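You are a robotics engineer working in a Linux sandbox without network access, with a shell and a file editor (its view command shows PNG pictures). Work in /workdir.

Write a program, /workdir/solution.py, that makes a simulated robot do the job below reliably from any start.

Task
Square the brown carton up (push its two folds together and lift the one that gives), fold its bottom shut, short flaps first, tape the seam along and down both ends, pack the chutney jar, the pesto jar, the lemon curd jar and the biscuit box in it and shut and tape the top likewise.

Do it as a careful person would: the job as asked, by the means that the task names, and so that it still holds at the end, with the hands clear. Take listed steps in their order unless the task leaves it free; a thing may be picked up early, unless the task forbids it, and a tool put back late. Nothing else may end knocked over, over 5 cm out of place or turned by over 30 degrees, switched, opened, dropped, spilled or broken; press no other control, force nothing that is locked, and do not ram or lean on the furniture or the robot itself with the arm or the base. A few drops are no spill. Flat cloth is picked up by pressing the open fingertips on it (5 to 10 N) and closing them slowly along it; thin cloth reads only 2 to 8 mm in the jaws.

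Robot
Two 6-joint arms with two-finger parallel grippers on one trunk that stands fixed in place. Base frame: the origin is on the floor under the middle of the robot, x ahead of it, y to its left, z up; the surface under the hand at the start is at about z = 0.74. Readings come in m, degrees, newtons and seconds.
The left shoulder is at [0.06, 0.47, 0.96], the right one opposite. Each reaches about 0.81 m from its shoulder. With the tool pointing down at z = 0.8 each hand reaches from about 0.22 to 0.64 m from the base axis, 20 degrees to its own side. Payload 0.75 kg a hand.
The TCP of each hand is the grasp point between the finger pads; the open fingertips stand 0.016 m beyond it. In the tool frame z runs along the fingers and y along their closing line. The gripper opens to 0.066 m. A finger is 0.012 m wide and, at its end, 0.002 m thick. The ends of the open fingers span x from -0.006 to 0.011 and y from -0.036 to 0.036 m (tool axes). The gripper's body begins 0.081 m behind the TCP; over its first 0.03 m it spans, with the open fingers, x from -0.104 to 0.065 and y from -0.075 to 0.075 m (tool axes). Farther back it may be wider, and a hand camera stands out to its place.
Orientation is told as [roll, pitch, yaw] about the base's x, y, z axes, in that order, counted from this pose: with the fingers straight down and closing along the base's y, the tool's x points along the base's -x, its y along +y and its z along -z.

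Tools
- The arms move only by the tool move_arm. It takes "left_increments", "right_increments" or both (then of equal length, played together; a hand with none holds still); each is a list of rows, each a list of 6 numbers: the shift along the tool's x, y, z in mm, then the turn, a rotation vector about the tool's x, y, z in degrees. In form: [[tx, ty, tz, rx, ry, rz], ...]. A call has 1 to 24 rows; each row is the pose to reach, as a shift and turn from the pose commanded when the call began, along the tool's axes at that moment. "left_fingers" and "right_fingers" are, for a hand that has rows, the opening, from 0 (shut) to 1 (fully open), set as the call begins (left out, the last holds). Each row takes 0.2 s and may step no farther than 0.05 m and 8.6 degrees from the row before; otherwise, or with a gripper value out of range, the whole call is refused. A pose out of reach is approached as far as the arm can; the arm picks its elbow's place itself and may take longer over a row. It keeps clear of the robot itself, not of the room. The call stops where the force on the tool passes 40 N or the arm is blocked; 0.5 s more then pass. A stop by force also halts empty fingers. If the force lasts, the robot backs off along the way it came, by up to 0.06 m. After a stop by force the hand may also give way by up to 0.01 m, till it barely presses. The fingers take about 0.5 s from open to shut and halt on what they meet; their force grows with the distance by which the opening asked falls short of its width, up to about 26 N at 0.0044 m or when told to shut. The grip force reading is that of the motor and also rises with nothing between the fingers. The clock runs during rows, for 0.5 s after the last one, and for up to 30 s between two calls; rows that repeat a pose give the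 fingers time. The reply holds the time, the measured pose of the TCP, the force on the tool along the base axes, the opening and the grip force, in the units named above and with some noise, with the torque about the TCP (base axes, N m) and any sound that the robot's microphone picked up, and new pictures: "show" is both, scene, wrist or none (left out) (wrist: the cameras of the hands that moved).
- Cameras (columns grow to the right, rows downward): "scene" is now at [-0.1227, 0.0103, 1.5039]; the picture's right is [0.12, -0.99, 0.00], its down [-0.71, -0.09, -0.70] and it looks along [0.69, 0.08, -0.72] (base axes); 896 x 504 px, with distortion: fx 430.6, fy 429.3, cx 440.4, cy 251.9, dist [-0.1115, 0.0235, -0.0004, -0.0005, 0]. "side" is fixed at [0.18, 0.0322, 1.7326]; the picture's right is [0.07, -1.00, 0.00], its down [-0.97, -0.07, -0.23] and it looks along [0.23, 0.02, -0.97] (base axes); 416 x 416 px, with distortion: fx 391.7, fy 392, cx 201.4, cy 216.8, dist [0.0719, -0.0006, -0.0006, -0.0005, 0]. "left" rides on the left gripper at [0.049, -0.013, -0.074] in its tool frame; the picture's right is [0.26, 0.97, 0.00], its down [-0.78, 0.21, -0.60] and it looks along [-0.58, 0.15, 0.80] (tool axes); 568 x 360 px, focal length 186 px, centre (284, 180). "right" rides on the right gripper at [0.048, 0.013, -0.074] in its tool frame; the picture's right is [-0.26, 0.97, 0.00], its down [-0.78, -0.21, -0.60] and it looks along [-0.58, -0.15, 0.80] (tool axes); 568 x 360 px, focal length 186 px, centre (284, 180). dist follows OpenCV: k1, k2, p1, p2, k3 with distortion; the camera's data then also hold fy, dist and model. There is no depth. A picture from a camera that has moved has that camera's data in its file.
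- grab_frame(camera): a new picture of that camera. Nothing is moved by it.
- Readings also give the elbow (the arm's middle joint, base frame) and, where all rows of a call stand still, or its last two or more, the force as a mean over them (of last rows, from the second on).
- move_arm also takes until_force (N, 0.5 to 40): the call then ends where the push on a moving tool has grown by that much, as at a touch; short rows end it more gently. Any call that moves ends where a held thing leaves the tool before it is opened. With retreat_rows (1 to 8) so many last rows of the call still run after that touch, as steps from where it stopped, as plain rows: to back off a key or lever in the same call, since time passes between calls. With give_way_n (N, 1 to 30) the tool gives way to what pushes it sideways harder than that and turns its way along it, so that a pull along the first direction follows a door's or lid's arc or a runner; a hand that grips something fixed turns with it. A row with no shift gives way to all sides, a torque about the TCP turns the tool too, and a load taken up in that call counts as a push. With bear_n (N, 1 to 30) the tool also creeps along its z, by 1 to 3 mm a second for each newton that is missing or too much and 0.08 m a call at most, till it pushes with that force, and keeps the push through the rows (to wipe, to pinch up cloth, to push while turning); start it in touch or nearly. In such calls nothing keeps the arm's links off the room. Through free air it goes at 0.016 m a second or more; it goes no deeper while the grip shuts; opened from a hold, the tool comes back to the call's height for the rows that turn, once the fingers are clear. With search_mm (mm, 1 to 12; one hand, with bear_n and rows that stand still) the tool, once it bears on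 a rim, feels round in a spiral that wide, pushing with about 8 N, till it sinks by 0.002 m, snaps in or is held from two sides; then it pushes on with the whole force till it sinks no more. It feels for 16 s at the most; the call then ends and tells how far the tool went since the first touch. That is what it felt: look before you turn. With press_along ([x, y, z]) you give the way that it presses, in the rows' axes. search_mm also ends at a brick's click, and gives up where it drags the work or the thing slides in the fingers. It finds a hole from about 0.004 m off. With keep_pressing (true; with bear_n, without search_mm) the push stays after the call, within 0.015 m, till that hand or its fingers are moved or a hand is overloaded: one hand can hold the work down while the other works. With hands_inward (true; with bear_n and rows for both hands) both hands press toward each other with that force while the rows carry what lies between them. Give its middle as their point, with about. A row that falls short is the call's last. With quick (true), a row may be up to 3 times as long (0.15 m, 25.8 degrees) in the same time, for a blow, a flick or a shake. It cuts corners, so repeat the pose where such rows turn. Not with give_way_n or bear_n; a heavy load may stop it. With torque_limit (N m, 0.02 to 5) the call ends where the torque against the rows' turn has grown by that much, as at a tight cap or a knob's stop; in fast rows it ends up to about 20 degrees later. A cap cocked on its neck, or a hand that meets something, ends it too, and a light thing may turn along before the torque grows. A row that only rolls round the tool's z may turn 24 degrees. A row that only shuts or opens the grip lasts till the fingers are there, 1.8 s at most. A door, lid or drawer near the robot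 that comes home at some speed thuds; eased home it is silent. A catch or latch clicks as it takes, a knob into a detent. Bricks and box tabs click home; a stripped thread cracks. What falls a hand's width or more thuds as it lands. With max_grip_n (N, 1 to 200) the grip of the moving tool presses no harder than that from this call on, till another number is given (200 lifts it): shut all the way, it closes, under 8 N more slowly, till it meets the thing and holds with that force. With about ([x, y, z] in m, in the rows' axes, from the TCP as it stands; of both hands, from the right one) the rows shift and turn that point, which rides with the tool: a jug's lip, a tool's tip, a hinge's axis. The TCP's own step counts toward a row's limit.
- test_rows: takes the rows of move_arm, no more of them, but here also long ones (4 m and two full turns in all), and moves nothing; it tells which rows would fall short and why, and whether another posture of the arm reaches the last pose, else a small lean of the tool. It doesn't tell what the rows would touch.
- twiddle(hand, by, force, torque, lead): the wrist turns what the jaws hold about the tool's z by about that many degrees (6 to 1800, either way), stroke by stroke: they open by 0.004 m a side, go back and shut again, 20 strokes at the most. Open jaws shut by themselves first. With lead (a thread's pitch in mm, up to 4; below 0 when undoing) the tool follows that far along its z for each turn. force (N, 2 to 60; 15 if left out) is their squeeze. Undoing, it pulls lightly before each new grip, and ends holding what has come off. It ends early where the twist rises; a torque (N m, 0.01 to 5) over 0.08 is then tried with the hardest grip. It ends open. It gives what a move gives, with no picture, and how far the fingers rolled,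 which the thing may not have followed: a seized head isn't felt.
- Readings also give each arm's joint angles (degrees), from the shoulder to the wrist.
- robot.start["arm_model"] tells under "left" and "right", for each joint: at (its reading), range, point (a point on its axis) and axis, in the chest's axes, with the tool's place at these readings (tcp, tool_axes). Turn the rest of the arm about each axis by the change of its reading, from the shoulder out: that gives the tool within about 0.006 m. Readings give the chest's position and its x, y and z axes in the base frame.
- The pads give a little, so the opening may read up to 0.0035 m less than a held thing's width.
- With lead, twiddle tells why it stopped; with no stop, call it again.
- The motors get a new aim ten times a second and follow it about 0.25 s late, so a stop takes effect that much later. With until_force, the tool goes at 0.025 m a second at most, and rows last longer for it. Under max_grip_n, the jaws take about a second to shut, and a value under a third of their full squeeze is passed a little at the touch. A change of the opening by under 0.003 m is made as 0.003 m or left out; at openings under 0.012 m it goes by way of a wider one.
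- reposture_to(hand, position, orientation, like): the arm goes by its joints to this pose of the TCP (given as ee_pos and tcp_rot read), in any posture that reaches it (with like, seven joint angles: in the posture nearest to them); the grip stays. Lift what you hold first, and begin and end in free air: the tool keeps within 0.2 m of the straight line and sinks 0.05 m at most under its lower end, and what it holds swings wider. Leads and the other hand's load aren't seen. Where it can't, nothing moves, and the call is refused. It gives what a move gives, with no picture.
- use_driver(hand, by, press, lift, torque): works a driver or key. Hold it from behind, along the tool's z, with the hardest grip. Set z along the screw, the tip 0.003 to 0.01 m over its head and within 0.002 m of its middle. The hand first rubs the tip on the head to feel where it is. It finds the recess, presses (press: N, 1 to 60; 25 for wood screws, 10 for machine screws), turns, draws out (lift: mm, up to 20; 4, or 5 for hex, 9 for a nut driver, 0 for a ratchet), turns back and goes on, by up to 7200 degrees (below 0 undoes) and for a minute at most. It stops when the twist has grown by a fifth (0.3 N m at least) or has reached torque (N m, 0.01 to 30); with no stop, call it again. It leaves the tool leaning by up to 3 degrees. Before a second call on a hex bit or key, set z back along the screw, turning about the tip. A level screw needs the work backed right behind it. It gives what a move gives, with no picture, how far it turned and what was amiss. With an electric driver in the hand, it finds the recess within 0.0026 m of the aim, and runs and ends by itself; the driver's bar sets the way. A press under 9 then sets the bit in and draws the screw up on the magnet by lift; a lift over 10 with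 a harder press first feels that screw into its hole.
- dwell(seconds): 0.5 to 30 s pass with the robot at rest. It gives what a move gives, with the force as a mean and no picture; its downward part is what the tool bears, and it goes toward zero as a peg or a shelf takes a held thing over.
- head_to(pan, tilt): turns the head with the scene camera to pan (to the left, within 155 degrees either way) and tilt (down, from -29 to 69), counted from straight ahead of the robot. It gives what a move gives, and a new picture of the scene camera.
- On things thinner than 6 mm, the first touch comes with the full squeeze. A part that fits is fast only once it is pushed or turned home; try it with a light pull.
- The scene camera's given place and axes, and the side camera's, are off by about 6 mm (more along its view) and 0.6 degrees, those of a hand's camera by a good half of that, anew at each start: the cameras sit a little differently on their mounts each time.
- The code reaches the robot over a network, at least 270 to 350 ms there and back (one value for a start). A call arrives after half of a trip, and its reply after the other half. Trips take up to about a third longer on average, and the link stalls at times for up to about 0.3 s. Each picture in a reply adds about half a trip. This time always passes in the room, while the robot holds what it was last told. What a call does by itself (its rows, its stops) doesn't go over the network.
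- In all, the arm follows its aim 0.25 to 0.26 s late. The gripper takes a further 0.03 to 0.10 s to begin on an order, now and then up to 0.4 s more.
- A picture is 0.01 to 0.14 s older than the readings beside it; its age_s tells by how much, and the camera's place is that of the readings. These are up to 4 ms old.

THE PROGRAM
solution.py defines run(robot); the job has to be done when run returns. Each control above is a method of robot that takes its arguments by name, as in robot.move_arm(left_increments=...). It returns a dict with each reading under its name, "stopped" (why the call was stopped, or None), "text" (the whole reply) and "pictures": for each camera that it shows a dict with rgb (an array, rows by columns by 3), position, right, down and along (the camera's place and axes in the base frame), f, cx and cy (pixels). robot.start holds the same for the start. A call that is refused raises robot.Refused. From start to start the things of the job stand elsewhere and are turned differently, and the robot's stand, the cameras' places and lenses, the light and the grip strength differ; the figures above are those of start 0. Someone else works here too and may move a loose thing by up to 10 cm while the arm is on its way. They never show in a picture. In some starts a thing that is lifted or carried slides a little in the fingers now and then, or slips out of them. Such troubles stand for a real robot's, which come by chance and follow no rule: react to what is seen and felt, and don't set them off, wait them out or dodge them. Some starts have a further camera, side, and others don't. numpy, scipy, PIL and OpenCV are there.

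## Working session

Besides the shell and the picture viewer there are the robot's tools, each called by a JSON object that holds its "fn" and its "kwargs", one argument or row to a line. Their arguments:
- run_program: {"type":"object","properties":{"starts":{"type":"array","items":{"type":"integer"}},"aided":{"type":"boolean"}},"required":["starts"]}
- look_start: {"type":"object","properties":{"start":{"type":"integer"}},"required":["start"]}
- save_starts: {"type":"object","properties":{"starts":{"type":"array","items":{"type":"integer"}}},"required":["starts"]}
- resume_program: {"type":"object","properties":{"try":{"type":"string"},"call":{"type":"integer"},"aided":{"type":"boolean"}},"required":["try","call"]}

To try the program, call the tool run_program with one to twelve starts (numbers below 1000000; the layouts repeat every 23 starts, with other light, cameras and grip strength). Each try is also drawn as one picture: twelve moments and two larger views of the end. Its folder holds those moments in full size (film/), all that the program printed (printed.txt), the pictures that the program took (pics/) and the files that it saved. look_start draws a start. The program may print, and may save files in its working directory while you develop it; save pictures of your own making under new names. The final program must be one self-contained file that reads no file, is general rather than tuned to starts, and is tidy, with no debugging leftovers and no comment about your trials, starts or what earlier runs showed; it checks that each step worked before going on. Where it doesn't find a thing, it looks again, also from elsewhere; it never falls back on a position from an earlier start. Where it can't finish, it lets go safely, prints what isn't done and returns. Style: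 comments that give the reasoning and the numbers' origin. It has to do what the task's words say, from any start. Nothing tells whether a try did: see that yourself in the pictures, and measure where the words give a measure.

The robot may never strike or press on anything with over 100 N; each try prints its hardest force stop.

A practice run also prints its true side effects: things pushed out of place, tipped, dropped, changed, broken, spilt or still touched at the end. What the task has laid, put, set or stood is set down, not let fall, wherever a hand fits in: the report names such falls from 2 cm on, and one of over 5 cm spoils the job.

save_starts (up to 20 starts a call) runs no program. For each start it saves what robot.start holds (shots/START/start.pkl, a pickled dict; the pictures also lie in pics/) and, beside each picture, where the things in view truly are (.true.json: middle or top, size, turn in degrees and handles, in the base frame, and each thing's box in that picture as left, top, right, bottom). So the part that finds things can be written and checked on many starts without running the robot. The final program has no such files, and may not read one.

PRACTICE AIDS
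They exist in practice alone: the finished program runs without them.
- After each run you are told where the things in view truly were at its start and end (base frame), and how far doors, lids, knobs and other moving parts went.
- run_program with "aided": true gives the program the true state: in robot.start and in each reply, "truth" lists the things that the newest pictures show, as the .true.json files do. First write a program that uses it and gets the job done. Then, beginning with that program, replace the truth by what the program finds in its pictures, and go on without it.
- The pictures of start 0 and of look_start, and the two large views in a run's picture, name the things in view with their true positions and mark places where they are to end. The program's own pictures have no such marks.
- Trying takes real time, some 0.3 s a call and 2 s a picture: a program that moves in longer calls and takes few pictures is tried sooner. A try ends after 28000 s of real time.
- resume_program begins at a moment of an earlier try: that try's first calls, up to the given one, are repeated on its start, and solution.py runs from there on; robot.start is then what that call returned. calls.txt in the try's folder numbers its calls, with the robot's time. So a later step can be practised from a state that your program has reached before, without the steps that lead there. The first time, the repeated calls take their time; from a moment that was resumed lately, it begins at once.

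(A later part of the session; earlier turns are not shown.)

```bash
cd /workdir && ls -la . src dev && wc -l src/*.py && cat mk.sh
```

```text
.:
total 108
drwxr-xr-x  11 agent agent  4096 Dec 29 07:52 .
drwxr-xr-x  22 root  root   4096 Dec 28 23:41 ..
-rwxr-xr-x   1 agent agent   159 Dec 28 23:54 L
drwxr-xr-x   2 agent agent  4096 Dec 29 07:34 __pycache__
drwxr-xr-x   2 agent agent  4096 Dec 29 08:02 dev
-rwxr-xr-x   1 agent agent   117 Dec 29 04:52 mk.sh
drwxr-xr-x   3 agent agent  4096 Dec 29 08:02 old
drwxr-xr-x   2 agent agent  4096 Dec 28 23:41 pics
drwxr-xr-x 103 agent agent  4096 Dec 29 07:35 runs
drwxr-xr-x  25 agent agent  4096 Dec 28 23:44 shots
-rw-r--r--   1 agent agent 32191 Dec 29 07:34 solution.py
drwxr-xr-x   2 agent agent  4096 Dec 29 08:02 src
drwxr-xr-x   3 agent agent  4096 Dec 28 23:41 start0
drwxr-xr-x   2 agent agent  4096 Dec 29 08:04 v

dev:
total 316
drwxr-xr-x  2 agent agent 4096 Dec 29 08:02 .
drwxr-xr-x 11 agent agent 4096 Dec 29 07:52 ..
-rw-r--r--  1 agent agent  646 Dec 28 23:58 an1.py
-rw-r--r--  1 agent agent  764 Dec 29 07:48 an10.py
-rw-r--r--  1 agent agent  969 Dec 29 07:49 an11.py
-rw-r--r--  1 agent agent  747 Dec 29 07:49 an12.py
-rw-r--r--  1 agent agent 2509 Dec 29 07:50 an13.py
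-rw-r--r--  1 agent agent  607 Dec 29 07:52 an14.py
-rw-r--r--  1 agent agent  675 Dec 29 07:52 an15.py
-rw-r--r--  1 agent agent 1568 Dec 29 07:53 an16.py
-rw-r--r--  1 agent agent  992 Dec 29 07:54 an17.py
-rw-r--r--  1 agent agent 2558 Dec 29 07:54 an18.py
-rw-r--r--  1 agent agent 1442 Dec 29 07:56 an19.py
-rw-r--r--  1 agent agent 1086 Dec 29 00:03 an2.py
-rw-r--r--  1 agent agent  561 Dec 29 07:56 an20.py
-rw-r--r--  1 agent agent 1513 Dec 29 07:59 an21.py
-rw-r--r--  1 agent agent  842 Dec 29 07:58 an22.py
-rw-r--r--  1 agent agent  901 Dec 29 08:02 an23.py
-rw-r--r--  1 agent agent 1207 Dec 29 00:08 an3.py
-rw-r--r--  1 agent agent 1214 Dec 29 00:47 an4.py
-rw-r--r--  1 agent agent  996 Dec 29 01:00 an5.py
-rw-r--r--  1 agent agent 1768 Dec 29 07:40 an6.py
-rw-r--r--  1 agent agent  563 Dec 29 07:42 an7.py
-rw-r--r--  1 agent agent 3156 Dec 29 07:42 an8.py
-rw-r--r--  1 agent agent  636 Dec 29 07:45 an9.py
-rw-r--r--  1 agent agent 1082 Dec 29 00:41 cal.py
-rw-r--r--  1 agent agent 1058 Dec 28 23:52 cam.py
-rw-r--r--  1 agent agent 6388 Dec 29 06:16 dry.py
-rw-r--r--  1 agent agent  995 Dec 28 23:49 e1.py
-rw-r--r--  1 agent agent 1629 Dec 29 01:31 e10.py
-rw-r--r--  1 agent agent  847 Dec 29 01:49 e11.py
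-rw-r--r--  1 agent agent  988 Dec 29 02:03 e12.py
-rw-r--r--  1 agent agent 1094 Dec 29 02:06 e13.py
-rw-r--r--  1 agent agent  943 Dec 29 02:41 e14.py
-rw-r--r--  1 agent agent  510 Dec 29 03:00 e15.py
-rw-r--r--  1 agent agent  960 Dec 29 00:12 e2.py
-rw-r--r--  1 agent agent  676 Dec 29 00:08 e3.py
-rw-r--r--  1 agent agent  667 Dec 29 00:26 e4.py
-rw-r--r--  1 agent agent  716 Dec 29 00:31 e5.py
-rw-r--r--  1 agent agent 1964 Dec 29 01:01 e6.py
-rw-r--r--  1 agent agent 1279 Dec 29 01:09 e7.py
-rw-r--r--  1 agent agent 1077 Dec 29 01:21 e8.py
-rw-r--r--  1 agent agent 1369 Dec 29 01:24 e9.py
-rw-r--r--  1 agent agent 1617 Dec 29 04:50 gun0.py
-rw-r--r--  1 agent agent 4477 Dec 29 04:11 hooks.py
-rw-r--r--  1 agent agent 1595 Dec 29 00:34 lay.py
-rw-r--r--  1 agent agent 7411 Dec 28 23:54 lib.py
-rwxr-xr-x  1 agent agent 1263 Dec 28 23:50 mont.py
-rw-r--r--  1 agent agent  291 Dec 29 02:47 p1.py
-rw-r--r--  1 agent agent  173 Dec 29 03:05 p1r.py
-rw-r--r--  1 agent agent 1014 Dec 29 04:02 p2.py
-rw-r--r--  1 agent agent  820 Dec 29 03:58 p3.py
-rw-r--r--  1 agent agent  985 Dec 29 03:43 p4.py
-rw-r--r--  1 agent agent 4365 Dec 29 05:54 pack.py
-rw-r--r--  1 agent agent  639 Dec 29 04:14 q1.py
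-rw-r--r--  1 agent agent 1512 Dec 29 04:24 q2.py
-rw-r--r--  1 agent agent 1855 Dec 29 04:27 q3.py
-rw-r--r--  1 agent agent  892 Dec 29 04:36 q4.py
-rw-r--r--  1 agent agent 1450 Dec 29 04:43 q5.py
-rw-r--r--  1 agent agent 1528 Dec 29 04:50 q6.py
-rw-r--r--  1 agent agent  450 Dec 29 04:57 q7.py
-rw-r--r--  1 agent agent 1578 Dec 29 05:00 q8.py
-rw-r--r--  1 agent agent  632 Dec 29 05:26 q9.py
-rw-r--r--  1 agent agent 1795 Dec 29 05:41 r1.py
-rw-r--r--  1 agent agent 1538 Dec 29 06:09 r2.py
-rw-r--r--  1 agent agent  985 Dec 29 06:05 r3.py
-rw-r--r--  1 agent agent 1581 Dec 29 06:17 r4.py
-rw-r--r--  1 agent agent 3320 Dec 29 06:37 r5.py
-rw-r--r--  1 agent agent 3882 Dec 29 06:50 r6.py
-rw-r--r--  1 agent agent 3323 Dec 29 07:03 r7.py
-rw-r--r--  1 agent agent 1955 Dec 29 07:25 r8.py
-rw-r--r--  1 agent agent 1980 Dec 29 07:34 s1.py
-rw-r--r--  1 agent agent  230 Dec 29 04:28 t.py
-rw-r--r--  1 agent agent 3252 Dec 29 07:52 vis.py
-rw-r--r--  1 agent agent 1396 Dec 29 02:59 zone.py

src:
total 80
drwxr-xr-x  2 agent agent  4096 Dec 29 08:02 .
drwxr-xr-x 11 agent agent  4096 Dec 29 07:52 ..
-rw-r--r--  1 agent agent 14947 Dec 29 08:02 a_core.py
-rw-r--r--  1 agent agent 17360 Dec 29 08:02 b_vision.py
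-rw-r--r--  1 agent agent  6030 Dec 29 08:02 b_vision2.py
-rw-r--r--  1 agent agent  8649 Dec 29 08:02 c_room.py
-rw-r--r--  1 agent agent 15434 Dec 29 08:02 d_square.py
  335 src/a_core.py
  305 src/b_vision.py
  118 src/b_vision2.py
  175 src/c_room.py
  292 src/d_square.py
 1225 total
#!/bin/bash
cd /workdir; cat src/*.py dev/hooks.py dev/gun0.py "$@" > solution.py; python3 -m py_compile solution.py
```

```bash
cd /workdir && cat src/a_core.py
```

```text
import itertools
import warnings

import cv2
import numpy as np
from scipy import ndimage, optimize
from scipy.spatial.transform import Rotation

warnings.filterwarnings("ignore", message="Gimbal lock")


class Failed(Exception):
    """A step did not work."""


class Stopped(Failed):
    """The robot ended a move early: by force, blocked, or because a held thing left the hand."""


# ----------------------------------------------------------------------------
# Geometry.  A pose is a pair (position, rotation matrix) in the base frame.
# ----------------------------------------------------------------------------
X, Y, Z = np.eye(3)
FINGERS_DOWN = np.diag([-1.0, 1.0, -1.0])


def vec(*parts):
    return np.array(parts, float)


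def unit(v):
    return np.asarray(v, float) / np.linalg.norm(v)


def flat(v):
    return np.asarray(v, float) * (1, 1, 0)


def heading(degrees):
    return vec(np.cos(np.radians(degrees)), np.sin(np.radians(degrees)), 0)


def bearing(v):
    return float(np.degrees(np.arctan2(v[1], v[0])))


def wrap(degrees, period=360):
    return (degrees + period / 2) % period - period / 2


def spin(degrees):
    return cv2.Rodrigues(np.radians(vec(*degrees)))[0]


def turn(axis, degrees):
    return spin(unit(axis) * degrees)


def rotvec(matrix):
    return np.degrees(Rotation.from_matrix(matrix).as_rotvec())


def tool_axes(along, back):
    """Tool frame whose fingers point `along` and whose x (the camera's side) is nearest to `back`."""
    z = unit(along)
    x = unit(back - (back @ z) * z)
    return np.column_stack([x, np.cross(z, x), z])


def leaning(toward, tilt):
    """Fingers `tilt` degrees up from straight down toward a level direction, camera below."""
    s, c = np.sin(np.radians(tilt)), np.cos(np.radians(tilt))
    return tool_axes(toward * s - Z * c, -toward * c - Z * s)


TIP = 0.016  # the fingertips stand this far beyond the TCP


def tips_at(point, axes):
    return point - axes[:, 2] * TIP, axes


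# ----------------------------------------------------------------------------
# The arms.  Link lengths and joint ranges are those of robot.start["arm_model"].
# ----------------------------------------------------------------------------
UPPER_ARM = vec(0.05955, 0, 0.3)
FOREARM, HAND = 0.3, 0.1998
RANGES = np.array([[-175, 175], [-104, 70], [2, 178], [-175, 175], [-105, 126], [-175, 175]], float)
STIFFNESS = vec(84, 265, 240, 64, 120, 20)  # N m / rad, from the force readings while pressing


class Arm:
    """Kinematics of one arm, and the command that brings its soft joints to a wanted pose."""

    def __init__(self, name):
        self.name = name
        self.sign = 1 if name == "right" else -1
        self.shoulder = vec(0.06, -0.47 * self.sign, 0.96)
        self.nose = Z * TIP  # the point that pushes, in the tool's frame
        self.offsets = np.zeros(6)  # true joint angles minus read ones, see calibrate()

    def read(self, reply):
        name = self.name
        axes = Rotation.from_euler("xyz", reply[name + "_tcp_rot"], degrees=True).as_matrix()
        self.told = vec(*reply[name + "_ee_pos"]), axes @ FINGERS_DOWN
        self.told_joints = np.delete(vec(*reply[name + "_joint angles"]), 2)
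        self.pose = self.corrected(self.told, self.told_joints, self.offsets)
        self.joints = self.told_joints + self.offsets
        self.force = vec(*reply[name + "_wrist_force"])
        self.gap = reply[name + "_finger_gap"]

    def corrected(self, pose, q, offsets):
        """Where a thing on the hand truly is that is told to be at `pose` with the joints reading q."""
        told, true = self.chain(q)[2], self.chain(q + offsets)[2]
        change = true[1] @ told[1].T
        return true[0] + change @ (pose[0] - told[0]), change @ pose[1]

    def take_stock(self):
        """After a stop the robot's command is the measured pose."""
        self.goal, self.sent = self.pose, self.told
        self.goal_joints = self.joints
        self.lean = np.zeros(6)
        self.trim = np.zeros(6)
        self.push = np.zeros(3)

    def chain(self, q):
        """Elbow, wrist and tool pose at these joint angles."""
        axes = turn(Z, self.sign * q[0]) @ turn(Y, q[1])
        elbow = self.shoulder + axes @ UPPER_ARM
        axes = axes @ turn(Y, q[2] - 90)
        wrist = elbow + axes[:, 0] * FOREARM
        axes = axes @ turn(X, self.sign * q[3]) @ turn(Y, q[4]) @ turn(X, self.sign * q[5])
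        return elbow, wrist, (wrist + axes[:, 0] * HAND, axes[:, ::-1] * (-1, 1, 1))

    def postures(self, pose):
        """The two elbow-up solutions (wrist plain, wrist flipped), or none when out of reach."""
        position, axes = pose
        wrist = position - axes[:, 2] * HAND - self.shoulder
        upper, span, out = np.linalg.norm(UPPER_ARM), np.linalg.norm(wrist), np.hypot(*wrist[:2])
        cosine = (upper ** 2 + span ** 2 - FOREARM ** 2) / (2 * upper * span)
        if abs(cosine) > 1:
            return []
        rise = np.arctan2(wrist[2], out) + np.arccos(cosine)
        slope = np.degrees(np.arctan2(wrist[2] - upper * np.sin(rise), out - upper * np.cos(rise)))
        shoulder = 90 - np.degrees(rise + np.arctan2(UPPER_ARM[0], UPPER_ARM[2]))
        forearm = turn(Z, bearing(wrist)) @ turn(Y, -slope)
        a, b, c = Rotation.from_matrix(forearm.T @ (axes * (-1, 1, 1))[:, ::-1]).as_euler("XYX", degrees=True)
        arm = self.sign * bearing(wrist), shoulder, 90 - slope - shoulder
        return [vec(*arm, self.sign * a, b, self.sign * c),
                vec(*arm, wrap(self.sign * a + 180), -b, wrap(self.sign * c + 180))]

    def posture(self, pose):
        """The posture with the plain wrist, which all steps use."""
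        found = self.postures(pose)
        if not found or room(found[0] - self.offsets) < 0:
            raise Failed(f"the {self.name} arm cannot reach {np.round(pose[0], 3)}")
        return found[0]

    def within_reach(self, pose, span=0.592):
        """The pose, leaning about its fingertips toward the shoulder as far as the arm's length asks."""
        tips = pose[0] + pose[1][:, 2] * TIP
        for lean in range(50):
            axes = turn(np.cross(tips - self.shoulder, Z), lean) @ pose[1]
            if np.linalg.norm(tips - axes[:, 2] * (HAND + TIP) - self.shoulder) <= span:
                break
        return tips_at(tips, axes)

    def nearest(self, pose, q):
        """The posture that a continuous motion from q takes; rolls may run past their ranges."""
        found = [q + wrap(p - q) for p in self.postures(pose)]
        return min(found, key=lambda p: np.abs(p - q).sum()) if found else None

    def aim(self, pose, fade=True):
        """Make `pose` the goal and return the command for it: goal plus sag plus friction lag."""
        q = self.nearest(pose, self.goal_joints)
        if q is None or room(q - self.offsets) < 0:
            raise Failed(f"the {self.name} arm cannot reach {np.round(pose[0], 3)}")
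        self.lean = np.clip(self.lean + (q - self.goal_joints) / 0.2, -1, 1)
        if fade:  # a correction only holds near the place where it was measured
            self.trim = self.trim * np.exp(-np.linalg.norm(pose[0] - self.goal[0]) / 0.15)
        self.goal, self.goal_joints = pose, q
        # Fitted to the joint readings in free air: gravity pulls shoulder and elbow down, and a moving
        # joint trails by its friction, which in the shoulder grows with the hand's lever (degrees).
        lever = np.linalg.norm(flat(pose[0] - pose[1][:, 2] * HAND * 0.6 - self.shoulder))
        sag = vec(0, 2.75 * lever - 0.25, 0.5, 0, 0, 0)
        friction = vec(0.15, 1.8 * lever - 0.05, 0.53, 0.2, 0.22, 0.22)
        give = self.give(q, self.push) if self.push.any() else 0
        command = q - self.offsets - sag + self.lean * friction + self.trim + give
        return self.chain(np.clip(command, *RANGES.T))[2]

    def give(self, q, force):
        """By how many degrees the joints must be sent past q to press with this force."""
        tips = [pose[0] + pose[1] @ self.nose for *_, pose in map(self.chain, [q, *(q + np.eye(6) * 0.1)])]
        return np.degrees((tips[1:] - tips[0]) @ force / np.radians(0.1) / STIFFNESS)

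    @property
    def lag(self):
        """How far the tool has stayed behind its goal: about 2 mm in free air, more against a thing."""
        return self.goal[0] - self.pose[0]

    @property
    def tips(self):
        return self.pose[0] + self.pose[1][:, 2] * TIP

    def shifted(self, by):
        return self.goal[0] + by, self.goal[1]


def room(q):
    """Degrees left to the nearest joint limit."""
    return float(np.minimum(q - RANGES[:, 0], RANGES[:, 1] - q).min())


def between(start, end, count):
    swing = Rotation.from_matrix(start[1].T @ end[1]).as_rotvec()
    return [(start[0] + (end[0] - start[0]) * t, start[1] @ Rotation.from_rotvec(swing * t).as_matrix())
            for t in np.arange(1, count + 1) / count]


def increment(base, pose):
    return [*map(float, base[1].T @ (pose[0] - base[0]) * 1000), *map(float, rotvec(base[1].T @ pose[1]))]


class Body:
    """Both arms, moved by poses in the base frame."""

    def __init__(self, robot):
        self.robot = robot
        self.left, self.right = self.arms = Arm("left"), Arm("right")
        for arm in self.arms:
            arm.read(robot.start)
            arm.take_stock()

    def call(self, name, **arguments):
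        reply = getattr(self.robot, name)(**arguments)
        if "left_ee_pos" in reply:
            for arm in self.arms:
                arm.read(reply)
        return reply

    def reposture(self, arm, q):
        """Go to these joint angles by the robot's own planner, which also makes the command known."""
        arm.goal_joints, arm.lean, arm.trim = q, np.zeros(6), np.zeros(6)
        position, axes = arm.sent = arm.aim(arm.chain(q)[2])
        self.call("reposture_to", hand=arm.name, position=position.tolist(), like=np.insert(q, 2, 0).tolist(),
                  orientation=Rotation.from_matrix(axes @ FINGERS_DOWN).as_euler("xyz", degrees=True).tolist())

    def move(self, paths, step=0.03, swing=6.0, fingers=None, push=None, rest=0, **options):
        """Play {arm: pose or list of poses} together.

        step (m) and swing (degrees) limit a row of 0.2 s; rest adds rows that stand still;
        push is {arm: force} that the fingertips are to exert from the first of the poses on.
        """
        fingers, push = fingers or {}, push or {}
        paths = {arm: [path] if isinstance(path, tuple) else list(path) for arm, path in paths.items()}
        for arm in (*fingers, *push):
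            paths.setdefault(arm, [arm.goal])
        rows = {arm: [] for arm in paths}
        for i in range(max(map(len, paths.values()))):
            ends = {arm: path[min(i, len(path) - 1)] for arm, path in paths.items()}
            gains = {arm: push.get(arm, arm.push) - arm.push for arm in paths}
            count = int(np.ceil(max(max(np.linalg.norm(end[0] - arm.goal[0]) / step, np.linalg.norm(gains[arm]) / 4,
                                        np.linalg.norm(rotvec(arm.goal[1].T @ end[1])) / swing, 1)
                                    for arm, end in ends.items()) - 1e-6))
            for arm, end in ends.items():
                for pose in between(arm.goal, end, count):
                    arm.push = arm.push + gains[arm] / count
                    rows[arm].append(arm.aim(pose))
        self.send({arm: poses + poses[-1:] * rest for arm, poses in rows.items()}, fingers, **options)

    def send(self, commands, fingers=None, **options):
        """Send {arm: commanded poses}, with rows added where a step is over the robot's limit."""
        rows = {arm: [arm.sent] for arm in commands}
        for poses in zip(*commands.values()):
            steps = [increment(rows[arm][-1], pose) for arm, pose in zip(rows, poses)]
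            count = 1 + int(max(max(np.linalg.norm(step[:3]) / 49, np.linalg.norm(step[3:]) / 8.4) for step in steps))
            for arm, pose in zip(rows, poses):
                rows[arm] += between(rows[arm][-1], pose, count)
        for first in range(1, len(next(iter(rows.values()))), 24):
            arguments = dict(options)
            for arm, poses in rows.items():
                batch = poses[first:first + 24]
                arguments[arm.name + "_increments"] = [increment(arm.sent, pose) for pose in batch]
                arm.sent = batch[-1]
                if fingers and arm in fingers and first == 1:
                    arguments[arm.name + "_fingers"] = float(fingers[arm])
            reply = self.call("move_arm", **arguments)
            stopped = reply["stopped"] or ("out of reach" if "out of reach" in reply["text"] else None)
            if stopped:
                for arm in rows:
                    arm.take_stock()
                raise Stopped(stopped)

    def settle(self, *arms):
        """In free air: take out what the readings show to be left of the error."""
        rows = {}
        for arm in arms:
            error = arm.goal_joints - arm.nearest(arm.pose, arm.goal_joints)
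            error[3:] *= abs(arm.goal_joints[4]) > 12  # a straight wrist's rolls are ill-defined
            lean = np.clip(arm.lean + error / 0.2, -1, 1)
            arm.lean, arm.trim = lean, np.clip(arm.trim + 0.8 * error, -2.5, 2.5)
            rows[arm] = [arm.aim(arm.goal)]
        self.send(rows)

    def place(self, paths, **options):
        """Move through free air and settle."""
        self.move(paths, **options)
        self.settle(*paths)

    def grip(self, fingers, **options):
        self.move({}, fingers=fingers, rest=3, **options)

    def travel(self, targets, **options):
        """Go by the joints to {arm: joint angles or pose}; the caller sees to it that the way is free."""
        targets = {arm: arm.posture(aim) if isinstance(aim, tuple) else aim for arm, aim in targets.items()}
        count = max(np.max(np.abs(q - arm.goal_joints) / (3.5, 3, 4, 5, 4, 6)) for arm, q in targets.items())
        shares = np.linspace(0, 1, int(count) + 2)[1:]
        self.move({arm: [arm.chain(arm.goal_joints + (q - arm.goal_joints) * t)[2] for t in shares]
                   for arm, q in targets.items()}, step=0.045, swing=7.5, **options)

    def feel(self, ways, reach, lag=0.004, step=0.004):
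        """Advance {arm: direction} in steps till each arm trails by `lag`, so touches something.

        The force readings carry up to 15 N of friction, while the pose readings are steady.
        Returns the arms that touched within `reach`.
        """
        ways, touched = dict(ways), []
        for _ in range(int(np.ceil(reach / step))):
            self.move({arm: arm.shifted(way * step) for arm, way in ways.items()})
            for arm in [arm for arm, way in ways.items() if arm.lag @ way > lag]:
                touched.append(arm)
                del ways[arm]
            if not ways:
                break
        return touched
```

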